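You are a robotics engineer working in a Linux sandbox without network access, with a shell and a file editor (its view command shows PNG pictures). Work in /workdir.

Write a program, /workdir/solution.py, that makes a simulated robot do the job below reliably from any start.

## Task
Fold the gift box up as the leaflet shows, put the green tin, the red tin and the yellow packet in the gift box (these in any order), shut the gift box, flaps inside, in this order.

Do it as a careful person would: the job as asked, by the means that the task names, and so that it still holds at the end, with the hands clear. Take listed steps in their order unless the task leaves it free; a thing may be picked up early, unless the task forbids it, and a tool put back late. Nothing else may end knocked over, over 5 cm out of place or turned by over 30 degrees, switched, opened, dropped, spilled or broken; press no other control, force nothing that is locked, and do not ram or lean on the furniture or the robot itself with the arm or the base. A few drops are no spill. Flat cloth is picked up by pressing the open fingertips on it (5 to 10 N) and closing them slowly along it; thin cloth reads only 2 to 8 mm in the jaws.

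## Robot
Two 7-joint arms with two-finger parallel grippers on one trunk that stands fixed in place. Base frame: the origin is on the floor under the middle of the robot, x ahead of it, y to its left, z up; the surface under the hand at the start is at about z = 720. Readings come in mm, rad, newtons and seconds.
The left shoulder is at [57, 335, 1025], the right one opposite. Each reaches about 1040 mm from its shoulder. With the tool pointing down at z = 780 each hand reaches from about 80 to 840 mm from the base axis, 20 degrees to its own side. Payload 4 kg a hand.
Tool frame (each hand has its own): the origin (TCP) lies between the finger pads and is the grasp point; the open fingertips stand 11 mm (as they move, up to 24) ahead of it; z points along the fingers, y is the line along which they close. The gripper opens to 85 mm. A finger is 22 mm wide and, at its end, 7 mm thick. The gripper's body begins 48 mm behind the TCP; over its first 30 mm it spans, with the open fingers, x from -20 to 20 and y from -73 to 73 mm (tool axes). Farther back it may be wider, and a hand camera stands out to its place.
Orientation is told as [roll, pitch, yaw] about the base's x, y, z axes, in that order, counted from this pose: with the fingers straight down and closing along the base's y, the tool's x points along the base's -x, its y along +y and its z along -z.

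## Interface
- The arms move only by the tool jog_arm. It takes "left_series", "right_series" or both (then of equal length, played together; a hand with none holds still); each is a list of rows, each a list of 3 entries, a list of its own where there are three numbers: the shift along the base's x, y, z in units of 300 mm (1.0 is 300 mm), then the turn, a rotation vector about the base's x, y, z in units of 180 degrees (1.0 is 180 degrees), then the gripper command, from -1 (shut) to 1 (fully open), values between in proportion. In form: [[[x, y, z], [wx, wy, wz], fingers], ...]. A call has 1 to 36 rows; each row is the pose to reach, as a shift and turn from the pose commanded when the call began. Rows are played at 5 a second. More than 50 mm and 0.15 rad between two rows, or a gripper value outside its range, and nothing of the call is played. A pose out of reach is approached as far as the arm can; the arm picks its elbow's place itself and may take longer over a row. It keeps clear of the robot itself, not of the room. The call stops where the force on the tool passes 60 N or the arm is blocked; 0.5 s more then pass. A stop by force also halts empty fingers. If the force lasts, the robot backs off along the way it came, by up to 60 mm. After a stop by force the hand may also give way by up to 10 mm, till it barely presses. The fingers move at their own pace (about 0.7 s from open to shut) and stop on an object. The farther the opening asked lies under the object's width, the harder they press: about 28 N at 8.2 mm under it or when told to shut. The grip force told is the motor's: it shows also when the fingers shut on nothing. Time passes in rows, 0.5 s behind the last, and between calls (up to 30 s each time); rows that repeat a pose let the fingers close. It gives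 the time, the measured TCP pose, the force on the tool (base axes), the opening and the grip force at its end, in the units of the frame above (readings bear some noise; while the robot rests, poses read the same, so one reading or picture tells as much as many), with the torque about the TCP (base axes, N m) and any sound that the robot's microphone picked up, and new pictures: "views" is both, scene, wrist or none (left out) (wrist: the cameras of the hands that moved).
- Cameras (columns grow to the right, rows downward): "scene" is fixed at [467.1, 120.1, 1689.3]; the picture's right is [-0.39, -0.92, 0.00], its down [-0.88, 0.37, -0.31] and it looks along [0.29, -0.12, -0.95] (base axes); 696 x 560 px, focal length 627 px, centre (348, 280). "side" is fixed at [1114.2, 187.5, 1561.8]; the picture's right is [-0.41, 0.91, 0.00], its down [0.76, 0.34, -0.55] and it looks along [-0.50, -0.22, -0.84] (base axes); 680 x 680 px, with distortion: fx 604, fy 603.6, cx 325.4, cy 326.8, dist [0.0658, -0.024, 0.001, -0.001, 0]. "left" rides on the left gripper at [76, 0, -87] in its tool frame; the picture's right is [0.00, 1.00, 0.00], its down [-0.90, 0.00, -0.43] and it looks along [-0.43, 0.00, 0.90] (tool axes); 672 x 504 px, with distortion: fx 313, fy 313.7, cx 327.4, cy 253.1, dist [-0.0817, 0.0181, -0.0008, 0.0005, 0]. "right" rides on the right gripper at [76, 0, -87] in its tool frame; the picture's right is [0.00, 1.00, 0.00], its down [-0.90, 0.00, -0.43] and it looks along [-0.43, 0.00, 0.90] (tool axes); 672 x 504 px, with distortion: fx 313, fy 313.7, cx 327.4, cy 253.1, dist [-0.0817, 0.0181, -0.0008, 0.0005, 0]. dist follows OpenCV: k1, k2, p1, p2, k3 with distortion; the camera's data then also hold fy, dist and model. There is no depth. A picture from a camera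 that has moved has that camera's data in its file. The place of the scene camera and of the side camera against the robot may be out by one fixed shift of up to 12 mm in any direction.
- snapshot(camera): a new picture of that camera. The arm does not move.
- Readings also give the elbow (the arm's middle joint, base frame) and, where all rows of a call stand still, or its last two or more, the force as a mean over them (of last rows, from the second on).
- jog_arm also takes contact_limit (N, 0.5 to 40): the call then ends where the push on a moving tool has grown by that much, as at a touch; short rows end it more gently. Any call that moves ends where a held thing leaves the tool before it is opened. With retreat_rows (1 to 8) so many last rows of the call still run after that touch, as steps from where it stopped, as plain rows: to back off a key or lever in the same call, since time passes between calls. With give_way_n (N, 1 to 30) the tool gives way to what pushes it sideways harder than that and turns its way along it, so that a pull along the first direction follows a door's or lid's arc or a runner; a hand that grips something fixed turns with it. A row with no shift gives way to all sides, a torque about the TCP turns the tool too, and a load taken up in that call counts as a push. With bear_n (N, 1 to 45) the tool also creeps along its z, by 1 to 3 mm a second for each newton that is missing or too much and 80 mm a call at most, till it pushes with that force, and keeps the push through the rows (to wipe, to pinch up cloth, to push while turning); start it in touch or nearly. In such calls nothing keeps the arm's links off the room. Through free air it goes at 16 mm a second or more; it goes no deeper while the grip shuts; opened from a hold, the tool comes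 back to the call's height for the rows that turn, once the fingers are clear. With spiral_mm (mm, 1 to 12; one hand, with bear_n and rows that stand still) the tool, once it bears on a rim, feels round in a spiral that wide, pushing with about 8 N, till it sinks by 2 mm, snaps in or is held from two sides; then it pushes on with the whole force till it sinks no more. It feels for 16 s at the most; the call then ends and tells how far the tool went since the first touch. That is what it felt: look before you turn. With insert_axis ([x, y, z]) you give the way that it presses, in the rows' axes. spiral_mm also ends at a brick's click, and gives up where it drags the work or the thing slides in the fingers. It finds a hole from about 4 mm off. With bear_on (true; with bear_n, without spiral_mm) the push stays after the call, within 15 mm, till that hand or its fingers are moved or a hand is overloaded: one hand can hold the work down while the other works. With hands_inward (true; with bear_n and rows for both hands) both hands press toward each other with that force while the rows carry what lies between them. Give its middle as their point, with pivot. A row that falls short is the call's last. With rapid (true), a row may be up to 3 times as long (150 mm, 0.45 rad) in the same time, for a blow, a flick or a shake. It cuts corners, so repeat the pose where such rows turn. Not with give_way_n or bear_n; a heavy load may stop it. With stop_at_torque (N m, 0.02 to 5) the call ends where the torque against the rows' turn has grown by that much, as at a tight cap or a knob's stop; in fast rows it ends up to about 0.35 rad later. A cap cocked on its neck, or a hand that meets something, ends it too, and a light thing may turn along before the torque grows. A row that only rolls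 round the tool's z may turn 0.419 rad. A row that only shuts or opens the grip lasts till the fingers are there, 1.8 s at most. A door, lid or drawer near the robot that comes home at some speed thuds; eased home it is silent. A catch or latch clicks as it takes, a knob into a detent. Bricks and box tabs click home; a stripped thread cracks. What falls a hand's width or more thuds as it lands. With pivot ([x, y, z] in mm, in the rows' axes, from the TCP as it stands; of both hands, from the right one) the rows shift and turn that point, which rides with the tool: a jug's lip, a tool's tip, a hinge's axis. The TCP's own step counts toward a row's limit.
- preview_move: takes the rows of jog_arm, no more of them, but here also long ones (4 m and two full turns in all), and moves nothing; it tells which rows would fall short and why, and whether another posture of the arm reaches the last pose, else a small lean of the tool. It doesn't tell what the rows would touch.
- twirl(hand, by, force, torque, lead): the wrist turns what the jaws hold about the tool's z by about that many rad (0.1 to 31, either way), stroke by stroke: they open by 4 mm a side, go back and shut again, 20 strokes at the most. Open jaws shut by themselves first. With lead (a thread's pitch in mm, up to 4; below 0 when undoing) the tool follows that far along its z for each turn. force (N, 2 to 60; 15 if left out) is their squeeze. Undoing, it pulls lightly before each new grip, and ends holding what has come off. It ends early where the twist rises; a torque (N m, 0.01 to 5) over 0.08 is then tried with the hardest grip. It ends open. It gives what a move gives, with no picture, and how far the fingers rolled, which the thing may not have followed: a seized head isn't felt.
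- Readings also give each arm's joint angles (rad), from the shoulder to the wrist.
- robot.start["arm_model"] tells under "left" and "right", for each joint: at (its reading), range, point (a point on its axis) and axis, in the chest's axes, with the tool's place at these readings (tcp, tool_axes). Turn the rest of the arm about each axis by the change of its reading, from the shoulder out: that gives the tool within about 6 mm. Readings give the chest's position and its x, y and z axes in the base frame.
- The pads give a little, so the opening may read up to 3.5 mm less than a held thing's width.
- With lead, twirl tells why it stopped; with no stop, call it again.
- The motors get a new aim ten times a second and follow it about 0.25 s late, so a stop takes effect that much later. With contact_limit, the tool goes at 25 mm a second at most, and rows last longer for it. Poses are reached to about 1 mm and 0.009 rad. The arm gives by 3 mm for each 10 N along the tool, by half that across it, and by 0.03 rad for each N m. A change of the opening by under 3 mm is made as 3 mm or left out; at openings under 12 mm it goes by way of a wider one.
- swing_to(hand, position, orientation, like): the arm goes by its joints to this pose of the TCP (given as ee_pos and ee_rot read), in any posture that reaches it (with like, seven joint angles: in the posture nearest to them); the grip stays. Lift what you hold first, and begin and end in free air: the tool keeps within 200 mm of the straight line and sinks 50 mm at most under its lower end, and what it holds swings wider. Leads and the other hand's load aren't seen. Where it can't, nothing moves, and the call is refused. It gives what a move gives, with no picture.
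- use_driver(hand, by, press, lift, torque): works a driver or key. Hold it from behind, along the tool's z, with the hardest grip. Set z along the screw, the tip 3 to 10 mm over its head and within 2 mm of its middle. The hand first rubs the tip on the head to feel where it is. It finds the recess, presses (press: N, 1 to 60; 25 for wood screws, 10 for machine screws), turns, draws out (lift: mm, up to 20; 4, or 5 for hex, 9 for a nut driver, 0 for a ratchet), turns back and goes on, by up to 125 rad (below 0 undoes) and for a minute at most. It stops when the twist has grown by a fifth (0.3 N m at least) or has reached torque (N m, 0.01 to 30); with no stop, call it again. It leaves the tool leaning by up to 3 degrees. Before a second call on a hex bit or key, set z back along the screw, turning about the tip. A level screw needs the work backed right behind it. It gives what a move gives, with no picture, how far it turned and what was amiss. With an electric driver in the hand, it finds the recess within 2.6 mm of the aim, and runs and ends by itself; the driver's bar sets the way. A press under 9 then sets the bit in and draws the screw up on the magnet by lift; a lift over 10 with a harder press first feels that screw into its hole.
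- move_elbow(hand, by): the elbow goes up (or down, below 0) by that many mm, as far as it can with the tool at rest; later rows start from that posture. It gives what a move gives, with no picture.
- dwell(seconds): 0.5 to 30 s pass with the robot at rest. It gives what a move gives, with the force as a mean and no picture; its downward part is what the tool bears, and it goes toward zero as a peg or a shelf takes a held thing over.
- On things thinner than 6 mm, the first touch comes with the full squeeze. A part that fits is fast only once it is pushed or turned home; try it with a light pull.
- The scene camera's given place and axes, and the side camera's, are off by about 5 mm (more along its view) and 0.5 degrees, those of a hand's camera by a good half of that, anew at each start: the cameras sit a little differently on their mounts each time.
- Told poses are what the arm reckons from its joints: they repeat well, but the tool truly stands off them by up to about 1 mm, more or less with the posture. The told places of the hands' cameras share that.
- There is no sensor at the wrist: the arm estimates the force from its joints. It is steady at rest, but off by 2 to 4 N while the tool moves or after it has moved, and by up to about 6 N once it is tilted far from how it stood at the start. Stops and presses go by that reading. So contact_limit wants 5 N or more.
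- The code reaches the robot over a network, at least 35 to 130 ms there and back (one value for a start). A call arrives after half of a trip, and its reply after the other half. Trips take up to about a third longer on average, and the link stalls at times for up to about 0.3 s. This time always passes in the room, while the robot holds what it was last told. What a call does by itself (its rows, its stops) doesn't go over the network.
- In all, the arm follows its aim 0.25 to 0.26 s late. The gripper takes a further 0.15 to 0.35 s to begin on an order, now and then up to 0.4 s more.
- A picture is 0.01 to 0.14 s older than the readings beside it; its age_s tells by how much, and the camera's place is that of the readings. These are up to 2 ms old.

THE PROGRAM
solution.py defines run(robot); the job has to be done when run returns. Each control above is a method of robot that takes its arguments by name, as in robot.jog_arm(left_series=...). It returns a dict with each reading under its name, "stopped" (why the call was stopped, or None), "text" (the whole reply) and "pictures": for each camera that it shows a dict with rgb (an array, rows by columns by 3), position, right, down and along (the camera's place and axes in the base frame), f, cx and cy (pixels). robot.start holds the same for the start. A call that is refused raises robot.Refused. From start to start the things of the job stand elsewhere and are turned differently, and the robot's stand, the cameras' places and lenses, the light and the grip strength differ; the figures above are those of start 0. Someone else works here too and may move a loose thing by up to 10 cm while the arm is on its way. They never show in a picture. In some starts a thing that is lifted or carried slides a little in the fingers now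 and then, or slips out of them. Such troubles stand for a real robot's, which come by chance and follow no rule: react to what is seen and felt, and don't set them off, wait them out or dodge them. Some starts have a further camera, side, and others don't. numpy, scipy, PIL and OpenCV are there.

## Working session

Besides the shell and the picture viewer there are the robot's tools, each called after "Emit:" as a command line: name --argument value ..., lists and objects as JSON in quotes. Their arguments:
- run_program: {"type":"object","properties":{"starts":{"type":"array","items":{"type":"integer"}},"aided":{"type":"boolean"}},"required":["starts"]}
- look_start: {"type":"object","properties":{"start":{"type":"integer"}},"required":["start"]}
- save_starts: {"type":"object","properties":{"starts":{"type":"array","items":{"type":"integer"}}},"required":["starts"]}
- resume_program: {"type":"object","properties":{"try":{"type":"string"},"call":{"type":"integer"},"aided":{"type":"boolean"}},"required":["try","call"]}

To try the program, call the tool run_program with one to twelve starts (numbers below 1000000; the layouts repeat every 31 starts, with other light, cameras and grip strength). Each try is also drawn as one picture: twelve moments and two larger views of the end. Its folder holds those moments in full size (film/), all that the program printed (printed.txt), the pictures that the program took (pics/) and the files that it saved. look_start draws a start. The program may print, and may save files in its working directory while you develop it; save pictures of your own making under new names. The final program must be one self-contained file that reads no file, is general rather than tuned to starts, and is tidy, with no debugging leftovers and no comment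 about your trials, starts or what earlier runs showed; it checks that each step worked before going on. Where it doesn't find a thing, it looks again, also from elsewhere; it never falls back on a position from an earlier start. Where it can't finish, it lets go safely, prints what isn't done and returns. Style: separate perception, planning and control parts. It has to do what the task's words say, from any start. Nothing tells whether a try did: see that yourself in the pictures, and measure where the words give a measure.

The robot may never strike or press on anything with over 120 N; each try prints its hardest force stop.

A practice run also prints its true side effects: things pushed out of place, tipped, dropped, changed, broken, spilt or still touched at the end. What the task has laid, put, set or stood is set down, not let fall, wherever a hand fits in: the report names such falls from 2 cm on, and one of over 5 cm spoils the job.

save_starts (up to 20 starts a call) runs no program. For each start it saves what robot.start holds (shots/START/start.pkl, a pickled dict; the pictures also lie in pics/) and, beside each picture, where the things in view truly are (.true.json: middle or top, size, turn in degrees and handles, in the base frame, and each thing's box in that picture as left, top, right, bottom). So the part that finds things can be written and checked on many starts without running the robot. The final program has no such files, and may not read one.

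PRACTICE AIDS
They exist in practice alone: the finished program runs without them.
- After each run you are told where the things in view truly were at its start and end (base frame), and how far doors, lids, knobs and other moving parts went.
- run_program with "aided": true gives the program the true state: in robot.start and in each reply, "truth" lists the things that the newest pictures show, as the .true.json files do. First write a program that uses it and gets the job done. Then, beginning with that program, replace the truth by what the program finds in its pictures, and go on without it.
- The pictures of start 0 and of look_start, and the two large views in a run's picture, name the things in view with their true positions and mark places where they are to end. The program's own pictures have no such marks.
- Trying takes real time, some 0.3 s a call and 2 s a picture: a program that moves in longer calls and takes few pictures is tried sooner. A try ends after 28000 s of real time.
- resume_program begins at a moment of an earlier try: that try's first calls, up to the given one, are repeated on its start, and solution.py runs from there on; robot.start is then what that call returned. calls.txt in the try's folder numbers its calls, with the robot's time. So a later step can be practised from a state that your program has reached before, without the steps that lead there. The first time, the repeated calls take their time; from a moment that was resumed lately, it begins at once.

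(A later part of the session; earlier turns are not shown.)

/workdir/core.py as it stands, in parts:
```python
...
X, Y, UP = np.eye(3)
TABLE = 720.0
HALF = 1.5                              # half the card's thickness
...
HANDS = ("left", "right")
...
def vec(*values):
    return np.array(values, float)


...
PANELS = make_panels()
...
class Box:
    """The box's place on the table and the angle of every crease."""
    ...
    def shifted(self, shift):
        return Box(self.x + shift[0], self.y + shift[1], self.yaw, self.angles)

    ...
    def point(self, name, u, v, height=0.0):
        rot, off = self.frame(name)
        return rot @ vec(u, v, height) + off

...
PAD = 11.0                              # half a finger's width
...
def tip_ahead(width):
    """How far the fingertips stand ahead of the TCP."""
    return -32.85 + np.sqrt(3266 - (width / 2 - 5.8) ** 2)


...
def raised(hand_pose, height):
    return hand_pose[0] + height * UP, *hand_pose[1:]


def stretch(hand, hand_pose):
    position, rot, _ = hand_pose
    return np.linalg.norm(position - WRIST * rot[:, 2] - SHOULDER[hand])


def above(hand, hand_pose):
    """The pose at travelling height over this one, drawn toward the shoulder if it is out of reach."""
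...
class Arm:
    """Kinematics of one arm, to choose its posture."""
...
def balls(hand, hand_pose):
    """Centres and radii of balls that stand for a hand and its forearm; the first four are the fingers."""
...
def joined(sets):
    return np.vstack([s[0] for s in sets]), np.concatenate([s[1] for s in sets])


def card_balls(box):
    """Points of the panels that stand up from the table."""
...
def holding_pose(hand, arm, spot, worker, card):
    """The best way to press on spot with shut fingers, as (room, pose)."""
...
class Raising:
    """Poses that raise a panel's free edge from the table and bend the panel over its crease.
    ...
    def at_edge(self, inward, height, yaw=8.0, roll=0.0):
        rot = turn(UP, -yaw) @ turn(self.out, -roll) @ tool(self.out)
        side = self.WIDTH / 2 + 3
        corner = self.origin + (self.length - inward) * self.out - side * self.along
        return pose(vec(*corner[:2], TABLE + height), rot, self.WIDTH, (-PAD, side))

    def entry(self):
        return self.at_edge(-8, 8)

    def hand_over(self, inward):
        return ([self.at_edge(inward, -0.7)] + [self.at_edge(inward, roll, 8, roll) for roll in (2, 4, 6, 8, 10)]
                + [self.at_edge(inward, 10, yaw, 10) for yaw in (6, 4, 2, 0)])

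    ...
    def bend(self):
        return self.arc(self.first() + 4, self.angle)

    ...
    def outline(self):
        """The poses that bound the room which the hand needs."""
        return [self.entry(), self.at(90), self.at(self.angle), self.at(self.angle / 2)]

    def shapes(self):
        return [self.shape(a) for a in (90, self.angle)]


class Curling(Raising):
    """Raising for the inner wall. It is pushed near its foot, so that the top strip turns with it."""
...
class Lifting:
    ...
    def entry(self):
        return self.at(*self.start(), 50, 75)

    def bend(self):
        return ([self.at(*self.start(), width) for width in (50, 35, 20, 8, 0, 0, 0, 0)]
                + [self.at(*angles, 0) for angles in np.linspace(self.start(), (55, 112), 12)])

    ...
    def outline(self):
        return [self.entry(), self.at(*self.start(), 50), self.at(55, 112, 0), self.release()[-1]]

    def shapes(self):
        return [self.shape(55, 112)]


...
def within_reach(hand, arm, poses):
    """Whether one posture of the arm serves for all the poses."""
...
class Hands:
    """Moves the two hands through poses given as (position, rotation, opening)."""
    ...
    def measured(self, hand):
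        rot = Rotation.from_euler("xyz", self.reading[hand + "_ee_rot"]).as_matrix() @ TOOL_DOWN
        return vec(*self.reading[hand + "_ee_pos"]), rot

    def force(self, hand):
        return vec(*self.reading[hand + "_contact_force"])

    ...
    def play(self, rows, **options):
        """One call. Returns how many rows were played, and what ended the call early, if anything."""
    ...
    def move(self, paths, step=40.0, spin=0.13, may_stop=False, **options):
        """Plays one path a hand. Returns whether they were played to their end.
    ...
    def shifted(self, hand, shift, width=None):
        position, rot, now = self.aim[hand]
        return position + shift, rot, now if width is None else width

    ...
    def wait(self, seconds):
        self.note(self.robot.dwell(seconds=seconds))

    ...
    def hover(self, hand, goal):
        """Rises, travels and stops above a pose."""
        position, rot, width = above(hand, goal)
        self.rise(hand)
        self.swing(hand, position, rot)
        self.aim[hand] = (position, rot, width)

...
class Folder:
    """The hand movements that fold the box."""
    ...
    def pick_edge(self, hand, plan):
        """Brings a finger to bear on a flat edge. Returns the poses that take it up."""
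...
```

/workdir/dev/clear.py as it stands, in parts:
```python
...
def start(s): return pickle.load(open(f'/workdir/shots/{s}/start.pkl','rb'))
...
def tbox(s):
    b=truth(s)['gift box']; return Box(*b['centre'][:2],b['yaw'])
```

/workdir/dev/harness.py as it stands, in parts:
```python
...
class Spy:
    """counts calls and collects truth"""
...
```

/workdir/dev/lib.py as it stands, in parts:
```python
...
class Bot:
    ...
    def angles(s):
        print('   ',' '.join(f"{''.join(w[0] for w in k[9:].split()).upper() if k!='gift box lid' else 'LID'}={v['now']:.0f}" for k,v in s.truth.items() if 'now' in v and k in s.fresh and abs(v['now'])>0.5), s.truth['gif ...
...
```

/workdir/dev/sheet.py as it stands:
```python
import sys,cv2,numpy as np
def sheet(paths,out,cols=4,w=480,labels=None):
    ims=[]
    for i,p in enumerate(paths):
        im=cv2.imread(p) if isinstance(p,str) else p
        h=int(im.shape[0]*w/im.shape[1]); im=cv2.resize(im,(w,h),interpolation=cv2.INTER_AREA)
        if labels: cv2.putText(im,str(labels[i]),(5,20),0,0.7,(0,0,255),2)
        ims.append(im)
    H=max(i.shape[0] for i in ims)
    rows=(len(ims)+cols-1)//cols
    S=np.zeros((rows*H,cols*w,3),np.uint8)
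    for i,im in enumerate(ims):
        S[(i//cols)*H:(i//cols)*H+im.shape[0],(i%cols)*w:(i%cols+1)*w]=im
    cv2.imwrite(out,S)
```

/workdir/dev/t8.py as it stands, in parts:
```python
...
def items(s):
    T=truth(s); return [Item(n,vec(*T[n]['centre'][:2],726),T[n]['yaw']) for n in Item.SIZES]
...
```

Emit:
resume_program --try "048_start22" --call 20 --aided true

```text
start 22: the program ran to its end; ended at 64 s after 40 calls; force stops 0; side effects: gift box is still touched; gift box right side is still touched; picture: runs/049_start22/film.png
truly, at the start (base frame, mm): gift box middle [664.0, -268.0, 721.0], turned 163.0 degrees; green tin middle [795.0, 42.0, 735.0], turned -88.0 degrees; gift box inside top [664.0, -270.0, 723.0], turned 163.0 degrees; red tin middle [700.0, 38.0, 735.0], turned -88.0 degrees; yellow packet middle [600.0, 35.0, 735.0], turned -88.0 degrees; gift box right back ear middle [526.0, -333.0, 721.0], turned to 0.0 degrees (shut 90.0, open 0.0); gift box right side middle [556.0, -235.0, 721.0], turned to -0.0 degrees (shut 90.0, open 0.0); gift box right lid wing middle [507.0, -434.0, 721.0], turned to 0.0 degrees (shut 90.0, open 0.0); narrow parts board middle [695.0, 38.0, 723.0], turned -88.0 degrees; gift box back wall middle [634.0, -367.0, 721.0], turned to -0.0 degrees (shut 90.0, open 0.0); gift box right front ear middle [586.0, -137.0, 721.0], turned to -0.0 degrees (shut 90.0, open 0.0); gift box lid middle [606.0, -461.0, 721.0], turned to 0.0 degrees (shut 90.0, open 0.0); gift box front wall middle [694.0, -169.0, 721.0], turned to -0.0 degrees (shut 90.0, open 0.0); gift box wall top middle [703.0, -141.0, 721.0], turned to -0.0 degrees (shut 90.0, open 0.0); gift box lid flap middle [579.0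, -550.0, 721.0], turned to 0.0 degrees (shut 90.0, open 0.0); gift box left back ear middle [743.0, -399.0, 721.0], turned to 0.0 degrees (shut 90.0, open 0.0)
truly, at the end (base frame, mm): gift box middle [669.0, -270.0, 721.0], turned 164.0 degrees; green tin middle [795.0, 42.0, 735.0], turned -88.0 degrees; gift box inside top [668.0, -272.0, 723.0], turned 164.0 degrees; red tin middle [700.0, 38.0, 735.0], turned -88.0 degrees; yellow packet middle [600.0, 35.0, 735.0], turned -88.0 degrees; gift box front wall middle [697.0, -171.0, 721.0], turned to 0.0 degrees (shut 90.0, open 0.0); gift box right side middle [561.0, -240.0, 728.0], turned to 14.3 degrees (shut 90.0, open 0.0); gift box right back ear middle [533.0, -338.0, 728.0], turned to 0.0 degrees (shut 90.0, open 0.0); gift box wall top middle [705.0, -142.0, 722.0], turned to -0.0 degrees (shut 90.0, open 0.0); gift box inner wall middle [713.0, -114.0, 722.0], turned to -0.0 degrees (shut 90.0, open 0.0); gift box left front ear middle [806.0, -202.0, 722.0], turned to 0.0 degrees (shut 90.0, open 0.0); gift box left side middle [778.0, -301.0, 721.0], turned to 0.0 degrees (shut 90.0, open 0.0); gift box right front ear middle [589.0, -141.0, 728.0], turned to 0.0 degrees (shut 90.0, open 0.0); gift box back wall middle [641.0, -369.0, 721.0], turned to 0.0 degrees (shut 90.0, open 0.0); gift box right lid wing middle [515.0, -439.0, 722.0], turned to 0.0 degrees (shut 90.0, open 0.0); gift box left back ear middle [750.0, -400.0, 722.0], turned to 0.1 degrees (shut 90.0, open 0.0)
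truly, parts that move: gift box right back ear turns from 90 (shut) to 0 (open) degrees: 0 at the start, 0 to 0 on the way, 0 at the end; gift box right side turns from 90 (shut) to 0 (open) degrees: -0 at the start, -0 to 14.3 on the way, 14.3 at the end; gift box right lid wing turns from 90 (shut) to 0 (open) degrees: 0 at the start, 0 to 0 on the way, 0 at the end; gift box back wall turns from 90 (shut) to 0 (open) degrees: -0 at the start, -0 to -0 on the way, 0 at the end; gift box right front ear turns from 90 (shut) to 0 (open) degrees: -0 at the start, -0 to -0 on the way, 0 at the end; gift box lid turns from 90 (shut) to 0 (open) degrees: 0 at the start, 0 to 0 on the way, -0 at the end; gift box front wall turns from 90 (shut) to 0 (open) degrees: -0 at the start, -0 to -0 on the way, 0 at the end; gift box wall top turns from 90 (shut) to 0 (open) degrees: -0 at the start, -0 to -0 on the way, -0 at the end
share 31 (2, 'right') [ 687. -217.  748.] lean 45.0
[35] entry: 666,-270,163 t0  | l F=2,1,25 e=7,-4,28 w=0/19 | r F=1,-0,0 e=-1,0,1 w=40/0
push 11.6
[39] edge: 666,-270,163 t0  | l F=2,-0,24 e=7,-4,28 w=0/19 | r F=-12,4,7 e=-6,2,1 w=40/1
[42] 0: 666,-270,163 t0 NS=2 | l F=2,0,24 e=7,-4,28 w=0/19 | r F=-8,3,3 e=-6,2,-0 w=40/0
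[45] 2: 667,-270,163 t0 NS=5 | l F=2,-1,25 e=8,-4,28 w=0/19 | r F=-7,3,1 e=-5,1,-1 w=40/0
[48] 4: 667,-270,163 t0 NS=8 | l F=2,-1,25 e=8,-4,28 w=0/19 | r F=-6,3,-2 e=-5,1,-2 w=40/0
[51] 6: 667,-270,163 t0 NS=9 | l F=2,-1,25 e=8,-4,28 w=0/19 | r F=-6,3,0 e=-5,1,-2 w=40/0
[54] 8: 667,-270,163 t0 NS=8 | l F=2,-1,24 e=8,-4,28 w=0/19 | r F=-9,3,1 e=-5,1,-2 w=40/0
[57] 10: 668,-270,164 t0 NS=9 | l F=3,-1,24 e=8,-5,28 w=0/19 | r F=-7,3,-2 e=-6,1,-4 w=40/0
[60] 12: 669,-270,164 t0 NS=14 | l F=4,-1,24 e=9,-5,27 w=0/19 | r F=-8,2,-3 e=-5,-0,-4 w=40/0
```

```bash
cd /workdir; cat runs/049_start22/log.txt | head -20
```

```text
[23] t=32.4 jog_arm Rx7 | l p=597.4,-66.5,910.4 F=0.6,1.1,-1.0 w=85.2/0 | r p=380.5,-559.7,980.2 F=0.6,1.5,-0.3 w=85.2/0 
[24] t=38.0 swing_to left | l p=686.9,-217.6,909.8 F=3.0,2.6,-1.9 w=85.2/0 | r p=380.1,-559.9,980.4 F=0.7,0.5,-0.4 w=85.2/0 
[25] t=39.7 jog_arm Lx5 | l p=687.0,-217.3,756.6 F=2.1,2.0,-0.8 w=0.0/23 | r p=380.1,-559.9,980.5 F=0.7,0.1,-0.9 w=85.2/0 
[26] t=41.0 jog_arm Lx4 | l p=689.1,-218.7,746.9 F=-1.3,5.1,13.9 w=0.0/19 | r p=379.2,-559.6,980.6 F=0.6,0.0,-0.8 w=85.2/0 
[27] t=42.0 jog_arm Lx2 | l p=689.0,-218.4,746.7 F=-2.3,4.2,22.2 w=0.0/19 | r p=379.0,-559.6,980.7 F=0.9,-0.2,-0.5 w=85.2/0 
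[28] t=42.7 jog_arm Lx1 | l p=688.8,-218.3,746.6 F=-1.8,4.3,26.1 w=0.0/19 | r p=378.9,-559.6,980.8 F=0.6,-0.2,-0.5 w=85.2/0 
[29] t=43.5 jog_arm Lx1 | l p=688.7,-218.2,746.5 F=1.7,0.7,24.7 w=0.0/19 | r p=379.0,-559.6,980.7 F=1.0,-0.1,-0.7 w=85.2/0 
[30] t=50.5 swing_to right | l p=688.7,-218.2,746.5 F=1.7,0.5,24.6 w=0.0/19 | r p=497.8,-256.8,910.3 F=0.6,-0.3,-0.6 w=85.2/0 
[33] t=52.6 jog_arm Rx7 | l p=688.7,-218.2,746.5 F=1.7,0.6,24.6 w=0.0/19 | r p=499.2,-259.2,751.1 F=1.2,-0.1,0.1 w=40.1/0 
[36] t=54.6 jog_arm Rx3 | l p=688.7,-218.2,746.5 F=1.7,0.5,24.5 w=0.0/19 | r p=500.1,-259.2,742.6 F=-0.3,0.7,2.3 w=40.1/0 
[37] t=56.0 jog_arm Rx4 | l p=688.7,-218.2,746.5 F=2.3,-0.1,24.3 w=0.0/19 | r p=507.9,-261.7,742.6 F=-11.5,3.6,6.6 w=40.3/1 
[40] t=57.1 jog_arm Rx2 | l p=688.9,-218.2,746.5 F=2.4,0.2,24.4 w=0.0/19 | r p=508.0,-262.6,743.5 F=-8.5,2.8,3.0 w=40.1/0 
[43] t=58.2 jog_arm Rx2 | l p=689.5,-218.2,746.5 F=2.0,-1.1,24.8 w=0.0/19 | r p=508.4,-264.4,744.9 F=-6.9,3.4,0.9 w=40.1/0 
[46] t=59.3 jog_arm Rx2 | l p=689.5,-218.2,746.5 F=2.1,-0.8,25.0 w=0.0/19 | r p=507.9,-265.8,746.5 F=-5.7,3.0,-1.6 w=39.6/0 
[49] t=60.4 jog_arm Rx2 | l p=689.6,-218.2,746.5 F=1.9,-0.9,24.9 w=0.0/19 | r p=509.8,-267.5,746.5 F=-5.5,3.4,0.0 w=40.1/0 
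[52] t=61.5 jog_arm Rx2 | l p=689.6,-218.2,746.5 F=2.4,-1.4,24.5 w=0.0/19 | r p=511.1,-268.9,746.6 F=-9.1,3.1,0.7 w=40.1/0 
[55] t=62.6 jog_arm Rx2 | l p=690.1,-218.6,746.5 F=3.1,-1.0,24.0 w=0.0/19 | r p=510.0,-268.0,746.7 F=-6.7,2.8,-2.1 w=40.1/0 
[58] t=63.7 jog_arm Rx2 | l p=690.8,-218.5,746.3 F=3.9,-1.1,24.5 w=0.0/19 | r p=510.3,-267.6,752.3 F=-8.1,1.8,-2.9 w=40.1/0 
```

```bash
cd /workdir; tail -14 runs/048_start0/calls.txt; tail -18 runs/048_start8/calls.txt;  python3 - <<'E'
import sys,glob,pickle; sys.path.insert(0,'dev')
from sheet import sheet
ps=[]
for r,n in(('048_start0',4),('048_start8',4)):
    ps+=sorted(glob.glob(f'runs/{r}/pics/*.png'))[-n:]
    d=pickle.load(open(sorted(glob.glob(f'runs/{r}/look*.pkl'))[-1],'rb'))['reading']
    print({k:v for k,v in d.items() if any(x in k for x in('pos','rot','elbow','joint'))})
sheet(ps,'pics/f1.png',4,480)
E
```

```text
161 291.0 s snapshot
162 291.1 s snapshot
163 291.1 s snapshot
164 291.2 s snapshot
165 291.3 s snapshot
166 291.3 s snapshot
167 291.4 s snapshot
168 291.5 s snapshot
169 295.8 s jog_arm
170 297.0 s jog_arm
171 297.0 s snapshot
172 297.1 s snapshot
173 297.1 s snapshot
174 297.2 s snapshot
221 409.3 s dwell
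222 411.9 s jog_arm
223 413.1 s jog_arm
224 413.2 s snapshot
225 413.3 s snapshot
226 413.4 s snapshot
227 413.6 s snapshot
228 413.7 s snapshot
229 413.8 s snapshot
230 413.9 s snapshot
231 414.0 s snapshot
232 417.7 s jog_arm
233 419.3 s jog_arm
234 421.5 s jog_arm
235 421.6 s snapshot
236 421.7 s snapshot
237 421.8 s snapshot
238 421.9 s snapshot
{'left_ee_pos': [539.6, -250.5, 899.6], 'left_ee_rot': [-0.154, -0.342, 0.03], 'left_joint angles': [0.745, 1.059, -0.668, 0.808, 0.871, 1.166, 1.841], 'left_elbow': [333.0, 86.9, 1233.9], 'right_ee_pos': [663.8, -118.2, 909.2], 'right_ee_rot': [-0.002, 0.0, -1.591], 'right_joint angles': [0.113, 0.993, -0.654, 0.846, 0.539, 1.436, 0.958], 'right_elbow': [408.9, -297.0, 1258.1], "left joints allow a turn about the tool's z of": [1.222, -5.411], 'chest position': [-0.1, -0.1, 1024.9]}
{'left_ee_pos': [399.4, -116.3, 947.0], 'left_ee_rot': [0.405, 0.445, -3.13], 'left_joint angles': [0.401, 0.525, -0.826, 1.902, 1.203, 0.565, -1.93], 'left_elbow': [252.9, 255.9, 1391.0], 'right_ee_pos': [443.2, -49.0, 913.7], 'right_ee_rot': [-0.042, -0.382, -1.66], 'right_joint angles': [0.538, 0.789, -0.454, 1.265, 0.478, 1.525, 0.433], 'right_elbow': [318.1, -183.1, 1323.0], "left joints allow a turn about the tool's z of": [5.061, -3.142], 'chest position': [-0.1, -0.1, 1024.8]}
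```

View /workdir/pics/f1.png

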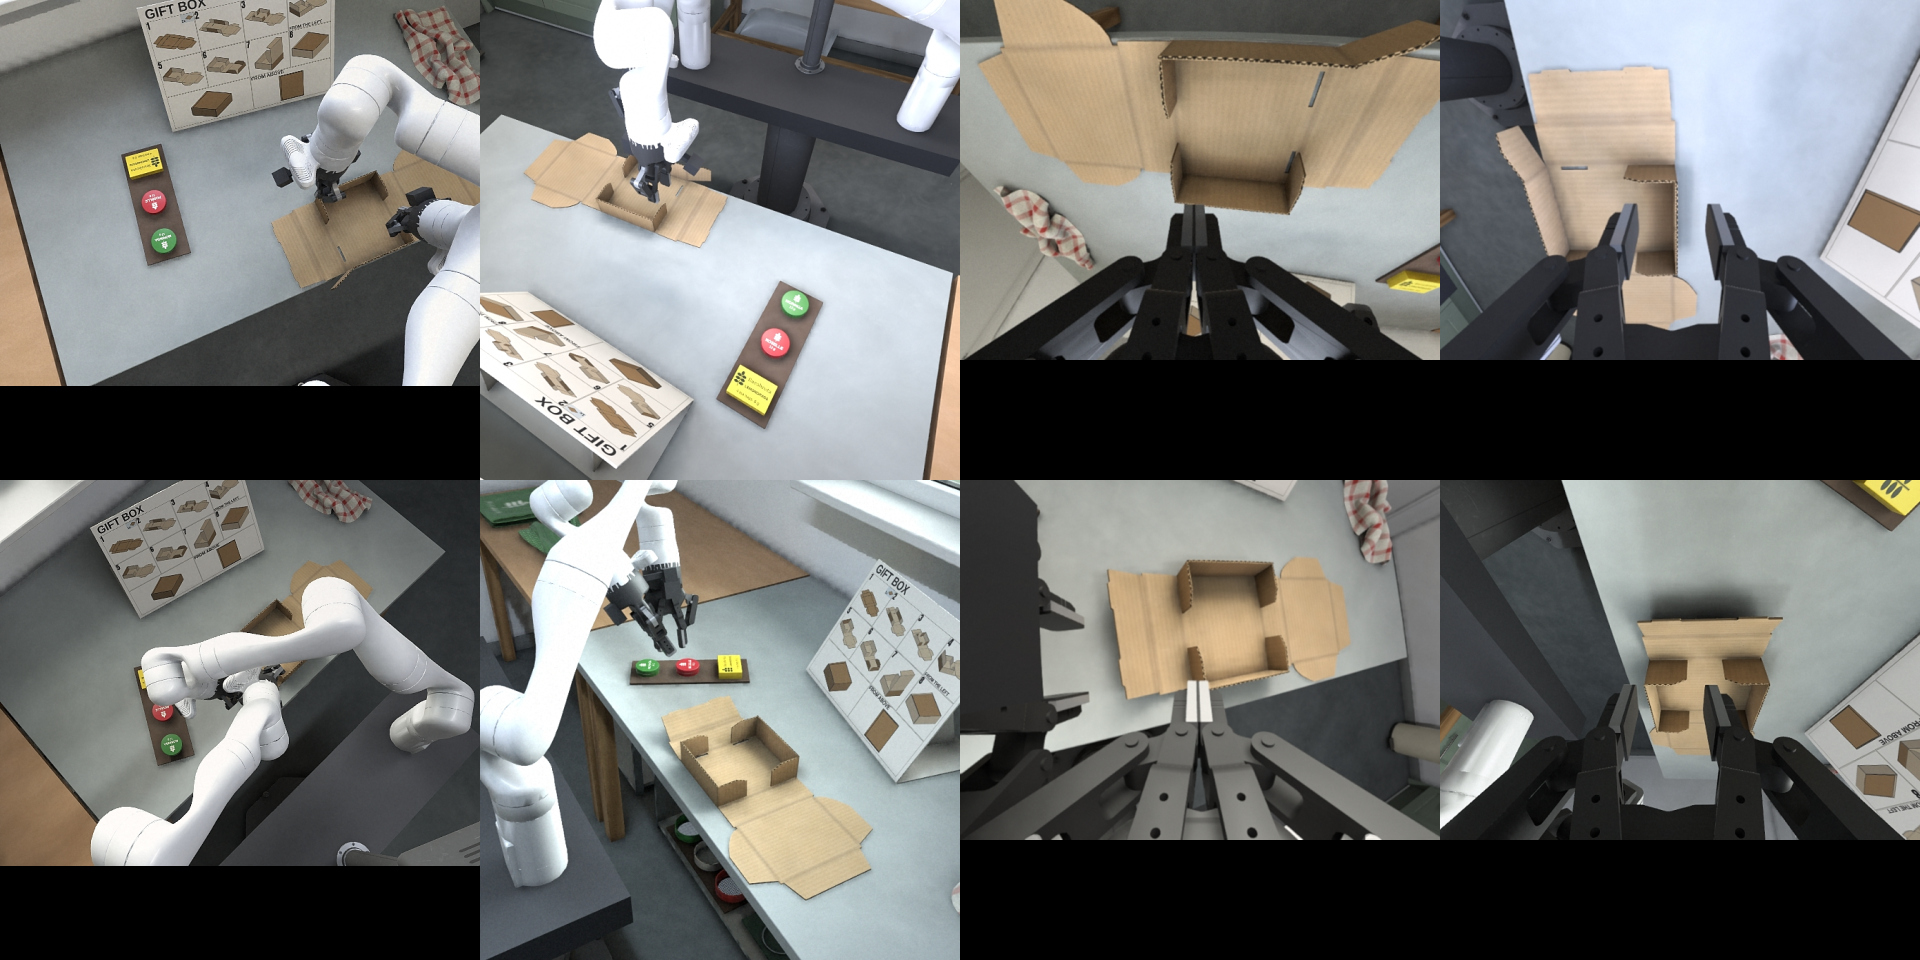

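```bash
cd /workdir; cat > solution.py <<'E'
import sys; sys.path.insert(0,'/workdir/dev')
from harness import *
def run(robot):
    spy=Spy(robot,25); hands=Hands(spy); f=Folder(hands,lambda: spy.box())
    show=lambda tag: spy.show(str(tag),hands)
    hands.move({'left':[hands.shifted('left',-8*UP,0)]},step=4); show('touch')
    try:
        hands.play({'left':[hands.aim['left']]*20},bear_n=40,bear_on=True,insert_axis=[0,0,-1]); print(hands.reading['text'][:400])
    except spy.Refused as e: print('refused',e); return
    show('bear'); hands.wait(3); show('wait')
    box=spy.box(); plan=Raising(box,'near side',156,40,20)
    hands.hover('right',plan.entry()); show('hover')
    hands.move({'right': [raised(plan.entry(), 70)] * 3 + [plan.entry()]})
    path=f.pick_edge('right',plan); show('edge')
    hands.move({'right':path},spin=0.08); show('bent')
E
python3 -c "import solution"
```

```text
(no output)
```

Emit:
resume_program --try "049_start22" --call 25 --aided true

```text
start 22: the program ran to its end; ended at 71 s after 23 calls; force stops 0; side effects: gift box is still touched; picture: runs/050_start22/film.png
truly, at the start (base frame, mm): gift box middle [664.0, -268.0, 721.0], turned 163.0 degrees; green tin middle [795.0, 42.0, 735.0], turned -88.0 degrees; gift box inside top [664.0, -270.0, 723.0], turned 163.0 degrees; red tin middle [700.0, 38.0, 735.0], turned -88.0 degrees; yellow packet middle [600.0, 35.0, 735.0], turned -88.0 degrees; gift box right back ear middle [526.0, -333.0, 721.0], turned to 0.0 degrees (shut 90.0, open 0.0); gift box right side middle [556.0, -235.0, 721.0], turned to -0.0 degrees (shut 90.0, open 0.0); gift box right lid wing middle [507.0, -434.0, 721.0], turned to 0.0 degrees (shut 90.0, open 0.0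); narrow parts board middle [695.0, 38.0, 723.0], turned -88.0 degrees; gift box back wall middle [634.0, -367.0, 721.0], turned to -0.0 degrees (shut 90.0, open 0.0); gift box right front ear middle [586.0, -137.0, 721.0], turned to -0.0 degrees (shut 90.0, open 0.0); gift box lid middle [606.0, -461.0, 721.0], turned to 0.0 degrees (shut 90.0, open 0.0); gift box front wall middle [694.0, -169.0, 721.0], turned to -0.0 degrees (shut 90.0, open 0.0); gift box wall top middle [703.0, -141.0, 721.0], turned to -0.0 degrees (shut 90.0, open 0.0); gift box lid flap middle [579.0, -550.0, 721.0], turned to 0.0 degrees (shut 90.0, open 0.0); gift box left back ear middle [743.0, -399.0, 721.0], turned to 0.0 degrees (shut 90.0, open 0.0)
truly, at the end (base frame, mm): gift box middle [677.0, -274.0, 721.0], turned 164.0 degrees; green tin middle [795.0, 42.0, 735.0], turned -88.0 degrees; gift box inside top [677.0, -275.0, 723.0], turned 164.0 degrees; red tin middle [700.0, 38.0, 735.0], turned -88.0 degrees; yellow packet middle [600.0, 35.0, 735.0], turned -88.0 degrees; gift box front wall middle [705.0, -174.0, 722.0], turned to 0.1 degrees (shut 90.0, open 0.0); gift box right side middle [568.0, -243.0, 722.0], turned to 1.3 degrees (shut 90.0, open 0.0); gift box wall top middle [713.0, -145.0, 722.0], turned to -0.0 degrees (shut 90.0, open 0.0); gift box right back ear middle [541.0, -342.0, 722.0], turned to 0.0 degrees (shut 90.0, open 0.0); gift box back wall middle [649.0, -373.0, 721.0], turned to 0.0 degrees (shut 90.0, open 0.0); gift box inner wall middle [721.0, -117.0, 722.0], turned to -0.0 degrees (shut 90.0, open 0.0); gift box left front ear middle [813.0, -205.0, 722.0], turned to 0.1 degrees (shut 90.0, open 0.0); gift box right front ear middle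 [596.0, -145.0, 722.0], turned to 0.0 degrees (shut 90.0, open 0.0); gift box left side middle [786.0, -304.0, 722.0], turned to 0.1 degrees (shut 90.0, open 0.0); gift box right lid wing middle [524.0, -443.0, 722.0], turned to 0.0 degrees (shut 90.0, open 0.0); gift box lid middle [623.0, -468.0, 721.0], turned to -0.0 degrees (shut 90.0, open 0.0)
truly, parts that move: gift box right back ear turns from 90 (shut) to 0 (open) degrees: 0 at the start, 0 to 0 on the way, 0 at the end; gift box right side turns from 90 (shut) to 0 (open) degrees: -0 at the start, -0 to 1.3 on the way, 1.3 at the end; gift box right lid wing turns from 90 (shut) to 0 (open) degrees: 0 at the start, 0 to 0 on the way, 0 at the end; gift box back wall turns from 90 (shut) to 0 (open) degrees: -0 at the start, -0 to -0 on the way, 0 at the end; gift box right front ear turns from 90 (shut) to 0 (open) degrees: -0 at the start, -0 to -0 on the way, 0 at the end; gift box lid turns from 90 (shut) to 0 (open) degrees: 0 at the start, 0 to 0 on the way, -0 at the end; gift box front wall turns from 90 (shut) to 0 (open) degrees: -0 at the start, -0 to 0.1 on the way, 0.1 at the end; gift box wall top turns from 90 (shut) to 0 (open) degrees: -0 at the start, -0 to -0 on the way, -0 at the end
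[28] touch: 664,-268,163 t0  | l F=3,2,-1 e=-0,0,-0 w=0/23 | r F=1,0,-1 e=0,0,-0 w=85/0
[29] STOP stopped in row 20 (left hand): the arm was blocked; the commanded pose is now the measured one
time_s: 45.8
left_ee_pos: [693.2, -220.4, 747.5]
left_ee_rot: [-0.201, 0.798, 1.483]
left_contact_force: [1.7, 1.2, 0.9]
left_mean force: [-8.48, 10.7, 32.5]
left_moment: [-0.09, 0.5, -0.07]
left_width: 0.0
left_grasp_force: 23.1
left_joint angles: [0.284, 1.442, -0.764, 0.777, 0.058, 0.552, 1.293]
left_elbow: [461.9, 220.2, 1083.1]
right_ee_pos: [380.0, -559.6, 980.5]
right_ee_rot: [0.0, -0.002, 
[31] bear: 668,-272,163 t0  | l F=2,1,1 e=0,0,0 w=0/23 | r F=-1,2,-1 e=0,0,0 w=85/0
[34] wait: 668,-272,163 t0  | l F=1,2,2 e=0,-0,-0 w=0/23 | r F=-1,1,-1 e=-0,0,0 w=85/0
[39] hover: 668,-272,163 t0  | l F=2,1,2 e=0,-0,-0 w=0/23 | r F=0,1,-1 e=0,0,-0 w=85/0
push 6.9
[44] edge: 673,-272,163 t0  | l F=3,1,2 e=1,0,-0 w=0/23 | r F=-5,1,4 e=-2,1,1 w=40/0
[48] bent: 677,-274,164 t0 NS=1 | l F=3,1,3 e=0,-0,-0 w=0/23 | r F=0,-1,0 e=-0,-0,0 w=40/0
```

```bash
cd /workdir; cat > solution.py <<'E'
import sys; sys.path.insert(0,'/workdir/dev')
from harness import *
def run(robot):
    spy=Spy(robot,35); hands=Hands(spy); f=Folder(hands,lambda: spy.box())
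    show=lambda tag: spy.show(str(tag),hands)
    show('edge')
E
python3 - <<'E'
import sys,glob; sys.path.insert(0,'/workdir/dev')
from clear import *
for r in('048_start22','048_start28'):
    for f in sorted(glob.glob(f'/workdir/runs/{r}/look*.pkl'))[3:6]:
        d=pickle.load(open(f,'rb')); t=d['truth']['gift box']; R=d['reading']
        print(f[-12:],d['tag'],t['centre'],t['yaw'],'gift box' in d['fresh'],R['left_ee_pos'],R['left_contact_force'])
for s in(22,28,10,7,1,12,21,0,15,19):
    b=tbox(s); st=start(s); out=[]
    for pitch in(20,30):
      for off in(0,-40,40,55):
        P=Raising(b,'near side',156,off,pitch)
        out.append(round(max(stretch('left',p) for p in [P.entry()]+P.bend())))
    print(s,out)
E
```

```text
look0020.pkl near [664.0, -268.0, 721.0] 163.0 True [597.5, -66.4, 910.5] [-0.7, 0.8, 0.9]
look0032.pkl near [666.0, -269.0, 721.0] 163.0 True [688.5, -218.1, 746.7] [0.5, 0.8, 25.3]
look0044.pkl after near [670.0, -270.0, 721.0] 165.0 True [691.6, -217.6, 746.6] [4.4, -1.1, 24.2]
look0020.pkl near [648.0, -274.0, 721.0] -178.0 True [581.6, -93.7, 910.4] [-0.1, 0.6, -0.1]
look0032.pkl near [649.0, -275.0, 721.0] -178.0 True [659.8, -220.1, 747.6] [-4.3, 0.7, 26.6]
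look0044.pkl after near [652.0, -275.0, 721.0] -177.0 True [662.1, -219.4, 747.5] [0.2, -1.2, 25.4]
22 [749, 726, 774, 783, 741, 718, 766, 776]
28 [795, 761, 829, 842, 790, 756, 824, 837]
10 [693, 685, 704, 709, 684, 675, 695, 700]
7 [823, 783, 862, 877, 821, 782, 861, 876]
1 [767, 729, 804, 819, 763, 726, 801, 816]
12 [681, 655, 708, 719, 674, 647, 701, 712]
21 [605, 569, 642, 656, 601, 565, 638, 652]
0 [654, 617, 690, 704, 650, 613, 687, 701]
15 [726, 687, 766, 781, 725, 685, 765, 779]
19 [729, 692, 766, 780, 725, 688, 763, 777]
```

Emit:
resume_program --try "048_start22" --call 35 --aided true

```text
start 22: the program ran to its end; ended at 55 s after 2 calls; force stops 0; side effects: gift box is still touched; gift box right side is still touched; picture: runs/051_start22/film.png
truly, at the start (base frame, mm): gift box middle [664.0, -268.0, 721.0], turned 163.0 degrees; green tin middle [795.0, 42.0, 735.0], turned -88.0 degrees; gift box inside top [664.0, -270.0, 723.0], turned 163.0 degrees; red tin middle [700.0, 38.0, 735.0], turned -88.0 degrees; yellow packet middle [600.0, 35.0, 735.0], turned -88.0 degrees; gift box right back ear middle [526.0, -333.0, 721.0], turned to 0.0 degrees (shut 90.0, open 0.0); gift box right side middle [556.0, -235.0, 721.0], turned to -0.0 degrees (shut 90.0, open 0.0); gift box right lid wing middle [507.0, -434.0, 721.0], turned to 0.0 degrees (shut 90.0, open 0.0); narrow parts board middle [695.0, 38.0, 723.0], turned -88.0 degrees; gift box back wall middle [634.0, -367.0, 721.0], turned to -0.0 degrees (shut 90.0, open 0.0); gift box right front ear middle [586.0, -137.0, 721.0], turned to -0.0 degrees (shut 90.0, open 0.0); gift box lid middle [606.0, -461.0, 721.0], turned to 0.0 degrees (shut 90.0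, open 0.0); gift box front wall middle [694.0, -169.0, 721.0], turned to -0.0 degrees (shut 90.0, open 0.0); gift box wall top middle [703.0, -141.0, 721.0], turned to -0.0 degrees (shut 90.0, open 0.0); gift box lid flap middle [579.0, -550.0, 721.0], turned to 0.0 degrees (shut 90.0, open 0.0); gift box left back ear middle [743.0, -399.0, 721.0], turned to 0.0 degrees (shut 90.0, open 0.0)
truly, at the end (base frame, mm): gift box middle [666.0, -269.0, 721.0], turned 163.0 degrees; green tin middle [795.0, 42.0, 735.0], turned -88.0 degrees; gift box inside top [665.0, -271.0, 723.0], turned 163.0 degrees; red tin middle [700.0, 38.0, 735.0], turned -88.0 degrees; yellow packet middle [600.0, 35.0, 735.0], turned -88.0 degrees; gift box front wall middle [696.0, -171.0, 721.0], turned to 0.0 degrees (shut 90.0, open 0.0); gift box right side middle [557.0, -236.0, 721.0], turned to -0.0 degrees (shut 90.0, open 0.0); gift box right back ear middle [528.0, -335.0, 721.0], turned to 0.0 degrees (shut 90.0, open 0.0); gift box wall top middle [704.0, -142.0, 722.0], turned to -0.0 degrees (shut 90.0, open 0.0); gift box inner wall middle [713.0, -114.0, 722.0], turned to -0.0 degrees (shut 90.0, open 0.0); gift box left front ear middle [804.0, -204.0, 722.0], turned to 0.0 degrees (shut 90.0, open 0.0); gift box left side middle [774.0, -302.0, 721.0], turned to 0.0 degrees (shut 90.0, open 0.0); gift box right front ear middle [587.0, -138.0, 721.0], turned to 0.0 degrees (shut 90.0, open 0.0); gift box back wall middle [635.0, -368.0, 721.0], turned to 0.0 degrees (shut 90.0, open 0.0); gift box right lid wing middle [508.0, -435.0, 722.0], turned to -0.0 degrees (shut 90.0, open 0.0); gift box left back ear middle [744.0, -400.0, 722.0], turned to 0.0 degrees (shut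 90.0, open 0.0)
truly, parts that move: gift box right back ear turns from 90 (shut) to 0 (open) degrees: 0 at the start, 0 to 0 on the way, 0 at the end; gift box right side turns from 90 (shut) to 0 (open) degrees: -0 at the start, -0 to 0.1 on the way, -0 at the end; gift box right lid wing turns from 90 (shut) to 0 (open) degrees: 0 at the start, 0 to 0 on the way, -0 at the end; gift box back wall turns from 90 (shut) to 0 (open) degrees: -0 at the start, -0 to -0 on the way, 0 at the end; gift box right front ear turns from 90 (shut) to 0 (open) degrees: -0 at the start, -0 to -0 on the way, 0 at the end; gift box lid turns from 90 (shut) to 0 (open) degrees: 0 at the start, 0 to 0 on the way, -0 at the end; gift box front wall turns from 90 (shut) to 0 (open) degrees: -0 at the start, -0 to -0 on the way, 0 at the end; gift box wall top turns from 90 (shut) to 0 (open) degrees: -0 at the start, -0 to -0 on the way, -0 at the end
[37] edge: 666,-269,163 t0  | l F=1,0,25 e=0,0,0 w=0/19 | r F=-10,3,4 e=0,0,0 w=40/0
```

```bash
cd /workdir; cat > solution.py <<'E'
import sys; sys.path.insert(0,'/workdir/dev')
from harness import *
def run(robot):
    spy=Spy(robot,28); hands=Hands(spy); f=Folder(hands,lambda: spy.box())
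    hand='right'; f1=lambda v:','.join(f'{x:.1f}' for x in v)
    def tipz(): p,R=hands.measured(hand); return (p+R@vec(-PAD,23,tip_ahead(40)))[2]-TABLE
    for k,depth in enumerate((-0.7,-3.5,0.3,-3.5,-0.7,-3.5,-0.7,-3.5)):
        b=spy.box(cams=('scene',)); plan=Raising(b,'near side',156,40,20)
        hands.move({hand:[raised(plan.entry(),10),plan.entry()]}); z0=tipz(); free=hands.force(hand)
        hands.move({hand: [plan.at_edge(-8, depth)]}, step=4); rest=hands.force(hand); z1=tipz()
        hands.move({hand: [plan.at_edge(7, depth)]}, step=4); push=(hands.force(hand)-rest)@plan.out; z2=tipz(); fz=hands.force(hand)[2]-free[2]
        inward = 7 + np.clip(0.5 * (12 - push), -2, 6)
        hands.move({hand:[plan.at_edge(inward,depth)]+plan.hand_over(inward)[1:]},spin=0.08)
        c=spy.box(cams=('scene',))
        print(f"depth {depth} z {z0:.1f} {z1:.1f} {z2:.1f} fz {rest[2]-free[2]:.1f} {fz:.1f} push {push:.1f} -> NS {b.angles['near side']:.1f}>{c.angles['near side']:.1f} moved {c.x-b.x:.0f},{c.y-b.y:.0f} F {f1(hands.force(hand))}")
        hands.move({hand:[plan.at_edge(-10,10),plan.at_edge(-10,25),plan.at_edge(12,25),plan.at_edge(12,0),plan.at_edge(12,0),plan.at_edge(12,20),plan.at_edge(-10,20)]},step=15)
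E
python3 -c "import solution"
```

```text
(no output)
```

Emit:
resume_program --try "048_start22" --call 33 --aided true

```text
start 22: the program ran to its end; ended at 128 s after 56 calls; force stops 0; side effects: gift box is still touched; picture: runs/052_start22/film.png
truly, at the start (base frame, mm): gift box middle [664.0, -268.0, 721.0], turned 163.0 degrees; green tin middle [795.0, 42.0, 735.0], turned -88.0 degrees; gift box inside top [664.0, -270.0, 723.0], turned 163.0 degrees; red tin middle [700.0, 38.0, 735.0], turned -88.0 degrees; yellow packet middle [600.0, 35.0, 735.0], turned -88.0 degrees; gift box right back ear middle [526.0, -333.0, 721.0], turned to 0.0 degrees (shut 90.0, open 0.0); gift box right side middle [556.0, -235.0, 721.0], turned to -0.0 degrees (shut 90.0, open 0.0); gift box right lid wing middle [507.0, -434.0, 721.0], turned to 0.0 degrees (shut 90.0, open 0.0); narrow parts board middle [695.0, 38.0, 723.0], turned -88.0 degrees; gift box back wall middle [634.0, -367.0, 721.0], turned to -0.0 degrees (shut 90.0, open 0.0); gift box right front ear middle [586.0, -137.0, 721.0], turned to -0.0 degrees (shut 90.0, open 0.0); gift box lid middle [606.0, -461.0, 721.0], turned to 0.0 degrees (shut 90.0, open 0.0); gift box front wall middle [694.0, -169.0, 721.0], turned to -0.0 degrees (shut 90.0, open 0.0); gift box wall top middle [703.0, -141.0, 721.0], turned to -0.0 degrees (shut 90.0, open 0.0); gift box lid flap middle [579.0, -550.0, 721.0], turned to 0.0 degrees (shut 90.0, open 0.0); gift box left back ear middle [743.0, -399.0, 721.0], turned to 0.0 degrees (shut 90.0, open 0.0)
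truly, at the end (base frame, mm): gift box middle [670.0, -270.0, 721.0], turned 165.0 degrees; green tin middle [795.0, 42.0, 735.0], turned -88.0 degrees; gift box inside top [670.0, -272.0, 723.0], turned 165.0 degrees; red tin middle [700.0, 38.0, 735.0], turned -88.0 degrees; yellow packet middle [600.0, 35.0, 735.0], turned -88.0 degrees; gift box front wall middle [696.0, -170.0, 722.0], turned to 0.0 degrees (shut 90.0, open 0.0); gift box right side middle [561.0, -241.0, 721.0], turned to 0.0 degrees (shut 90.0, open 0.0); gift box wall top middle [704.0, -141.0, 722.0], turned to -0.0 degrees (shut 90.0, open 0.0); gift box right back ear middle [535.0, -341.0, 722.0], turned to 0.9 degrees (shut 90.0, open 0.0); gift box inner wall middle [711.0, -113.0, 722.0], turned to -0.0 degrees (shut 90.0, open 0.0); gift box left front ear middle [806.0, -199.0, 722.0], turned to 0.0 degrees (shut 90.0, open 0.0); gift box left side middle [780.0, -299.0, 722.0], turned to 0.0 degrees (shut 90.0, open 0.0); gift box right front ear middle [587.0, -142.0, 722.0], turned to 0.4 degrees (shut 90.0, open 0.0); gift box back wall middle [644.0, -370.0, 721.0], turned to 0.0 degrees (shut 90.0, open 0.0); gift box right lid wing middle [520.0, -442.0, 722.0], turned to -0.0 degrees (shut 90.0, open 0.0); gift box left back ear middle [754.0, -398.0, 722.0], turned to 0.0 degrees (shut 90.0, open 0.0)
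truly, parts that move: gift box right back ear turns from 90 (shut) to 0 (open) degrees: 0 at the start, 0 to 0.9 on the way, 0.9 at the end; gift box right side turns from 90 (shut) to 0 (open) degrees: -0 at the start, -0 to 9.3 on the way, 0 at the end; gift box right lid wing turns from 90 (shut) to 0 (open) degrees: 0 at the start, 0 to 0 on the way, -0 at the end; gift box back wall turns from 90 (shut) to 0 (open) degrees: -0 at the start, -0 to -0 on the way, 0 at the end; gift box right front ear turns from 90 (shut) to 0 (open) degrees: -0 at the start, -0 to 0.4 on the way, 0.4 at the end; gift box lid turns from 90 (shut) to 0 (open) degrees: 0 at the start, 0 to 0 on the way, -0 at the end; gift box front wall turns from 90 (shut) to 0 (open) degrees: -0 at the start, -0 to -0 on the way, 0 at the end; gift box wall top turns from 90 (shut) to 0 (open) degrees: -0 at the start, -0 to -0 on the way, -0 at the end
depth -0.7 z 8.5 0.1 0.3 fz 2.2 5.4 push 12.2 -> NS 0.1>8.7 moved 1,-1 F -8.0,2.1,-0.7
depth -3.5 z 7.6 0.1 -0.0 fz 8.0 11.8 push 15.8 -> NS 0.0>8.9 moved 1,0 F -6.8,2.9,-0.2
depth 0.3 z 7.3 0.2 -0.1 fz 1.3 5.9 push 14.3 -> NS 0.0>9.1 moved 0,0 F -7.7,3.1,0.4
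depth -3.5 z 7.4 -0.1 -0.1 fz 7.5 12.3 push 13.0 -> NS 0.0>9.2 moved 1,0 F -7.1,4.1,0.2
depth -0.7 z 7.6 0.4 0.0 fz 1.2 8.2 push 13.4 -> NS 0.0>9.1 moved 1,0 F -6.9,2.3,0.7
depth -3.5 z 7.2 0.0 -0.3 fz 8.5 12.7 push 15.4 -> NS 0.0>8.9 moved 0,0 F -6.2,4.3,-0.2
depth -0.7 z 8.0 0.1 -0.1 fz 2.0 7.3 push 15.2 -> NS 0.0>8.8 moved 0,0 F -5.8,2.9,0.0
depth -3.5 z 7.9 0.2 0.0 fz 9.7 13.0 push 12.4 -> NS 0.0>9.3 moved 0,0 F -8.7,3.8,0.7
```

```bash
cd /workdir
python3 - <<'E'
import sys,glob; sys.path.insert(0,'/workdir/dev')
from clear import *
def lean(t): return round(np.degrees(np.arccos(-t[1][2,2]))) if t else None
for s in(22,28,7,1):
    b=tbox(s); st=start(s); arms={h:Arm(st,h) for h in HANDS}
    for pitch in(20,30):
      for off in(0,-40,40):
        P=Raising(b,'near side',156,off,pitch); out=[]
        work=P.outline(); work=[above('right',work[0]),*work,above('right',work[-1])]
        ok=all(within_reach('right',arms['right'],p) for p in(work,work[:2]+P.bend()))
        worker,card=joined([balls('right',p) for p in work]),joined([card_balls(x) for x in P.shapes()])
        for u,dv in((-15,0),(-45,0),(-15,-20),(-45,-20)):
            r,t=holding_pose('left',arms['left'],b.point('base',u,off+dv,HALF),worker,card); out.append((round(max(r,-99)),lean(t)))
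        print(s,pitch,off,ok,out)
st=start(8); arms={h:Arm(st,h) for h in HANDS}
for y in(-220,-240,-264):
    b=Box(473,y,180,{n:88 for n in PANELS if 'side' in n or 'ear' in n.split()})
    P=Curling(b,20); work=P.outline(); work=[above('left',work[0]),*work,above('left',work[-1])]
    print(y,[within_reach('left',arms['left'],p) for p in(work,work[:2]+P.bend())],[round(stretch('left',p)) for p in work])
    worker,card=joined([balls('left',p) for p in work]),joined([card_balls(x) for x in P.shapes()])
    r,t=holding_pose('right',arms['right'],b.point('base',0,35,HALF),worker,card); print(r,lean(t))
E
```

```text
22 20 0 True [(-5, 45), (-11, 45), (7, 45), (1, 38)]
22 20 -40 True [(-5, 45), (-2, 38), (5, 38), (1, 38)]
22 20 40 True [(-25, 38), (-11, 45), (7, 45), (-3, 45)]
22 30 0 True [(3, 45), (2, 45), (16, 45), (14, 38)]
22 30 -40 True [(3, 45), (9, 38), (16, 38), (14, 38)]
22 30 40 True [(-19, 38), (2, 45), (16, 45), (7, 45)]
28 20 0 True [(22, 45), (18, 38), (34, 45), (51, 45)]
28 20 -40 True [(20, 38), (50, 45), (35, 45), (54, 38)]
28 20 40 True [(-7, 38), (16, 45), (34, 45), (27, 38)]
28 30 0 True [(34, 45), (32, 38), (41, 38), (54, 45)]
28 30 -40 True [(34, 38), (54, 45), (39, 30), (61, 38)]
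28 30 40 True [(6, 38), (28, 45), (36, 45), (40, 38)]
7 20 0 False [(49, 38), (70, 30), (49, 30), (77, 30)]
7 20 -40 True [(55, 30), (70, 30), (53, 30), (63, 20)]
7 20 40 False [(49, 38), (50, 38), (52, 38), (55, 30)]
7 30 0 True [(51, 30), (80, 30), (54, 30), (68, 20)]
7 30 -40 True [(48, 20), (61, 20), (53, 20), (82, 20)]
7 30 40 False [(52, 38), (64, 38), (54, 38), (69, 30)]
1 20 0 True [(50, 45), (58, 30), (53, 38), (65, 30)]
1 20 -40 True [(50, 30), (49, 20), (52, 30), (54, 20)]
1 20 40 True [(39, 45), (60, 38), (45, 38), (67, 38)]
1 30 0 True [(48, 38), (74, 30), (48, 20), (58, 20)]
1 30 -40 True [(57, 30), (67, 20), (53, 20), (75, 20)]
1 30 40 True [(48, 38), (50, 30), (50, 30), (56, 30)]
-220 [True, True] [577, 544, 515, 529, 502, 531]
67.92721838454194 10
-240 [True, True] [589, 557, 527, 541, 514, 541]
67.92721838454194 10
-264 [True, False] [604, 573, 542, 557, 528, 555]
67.92721838454194 10
```

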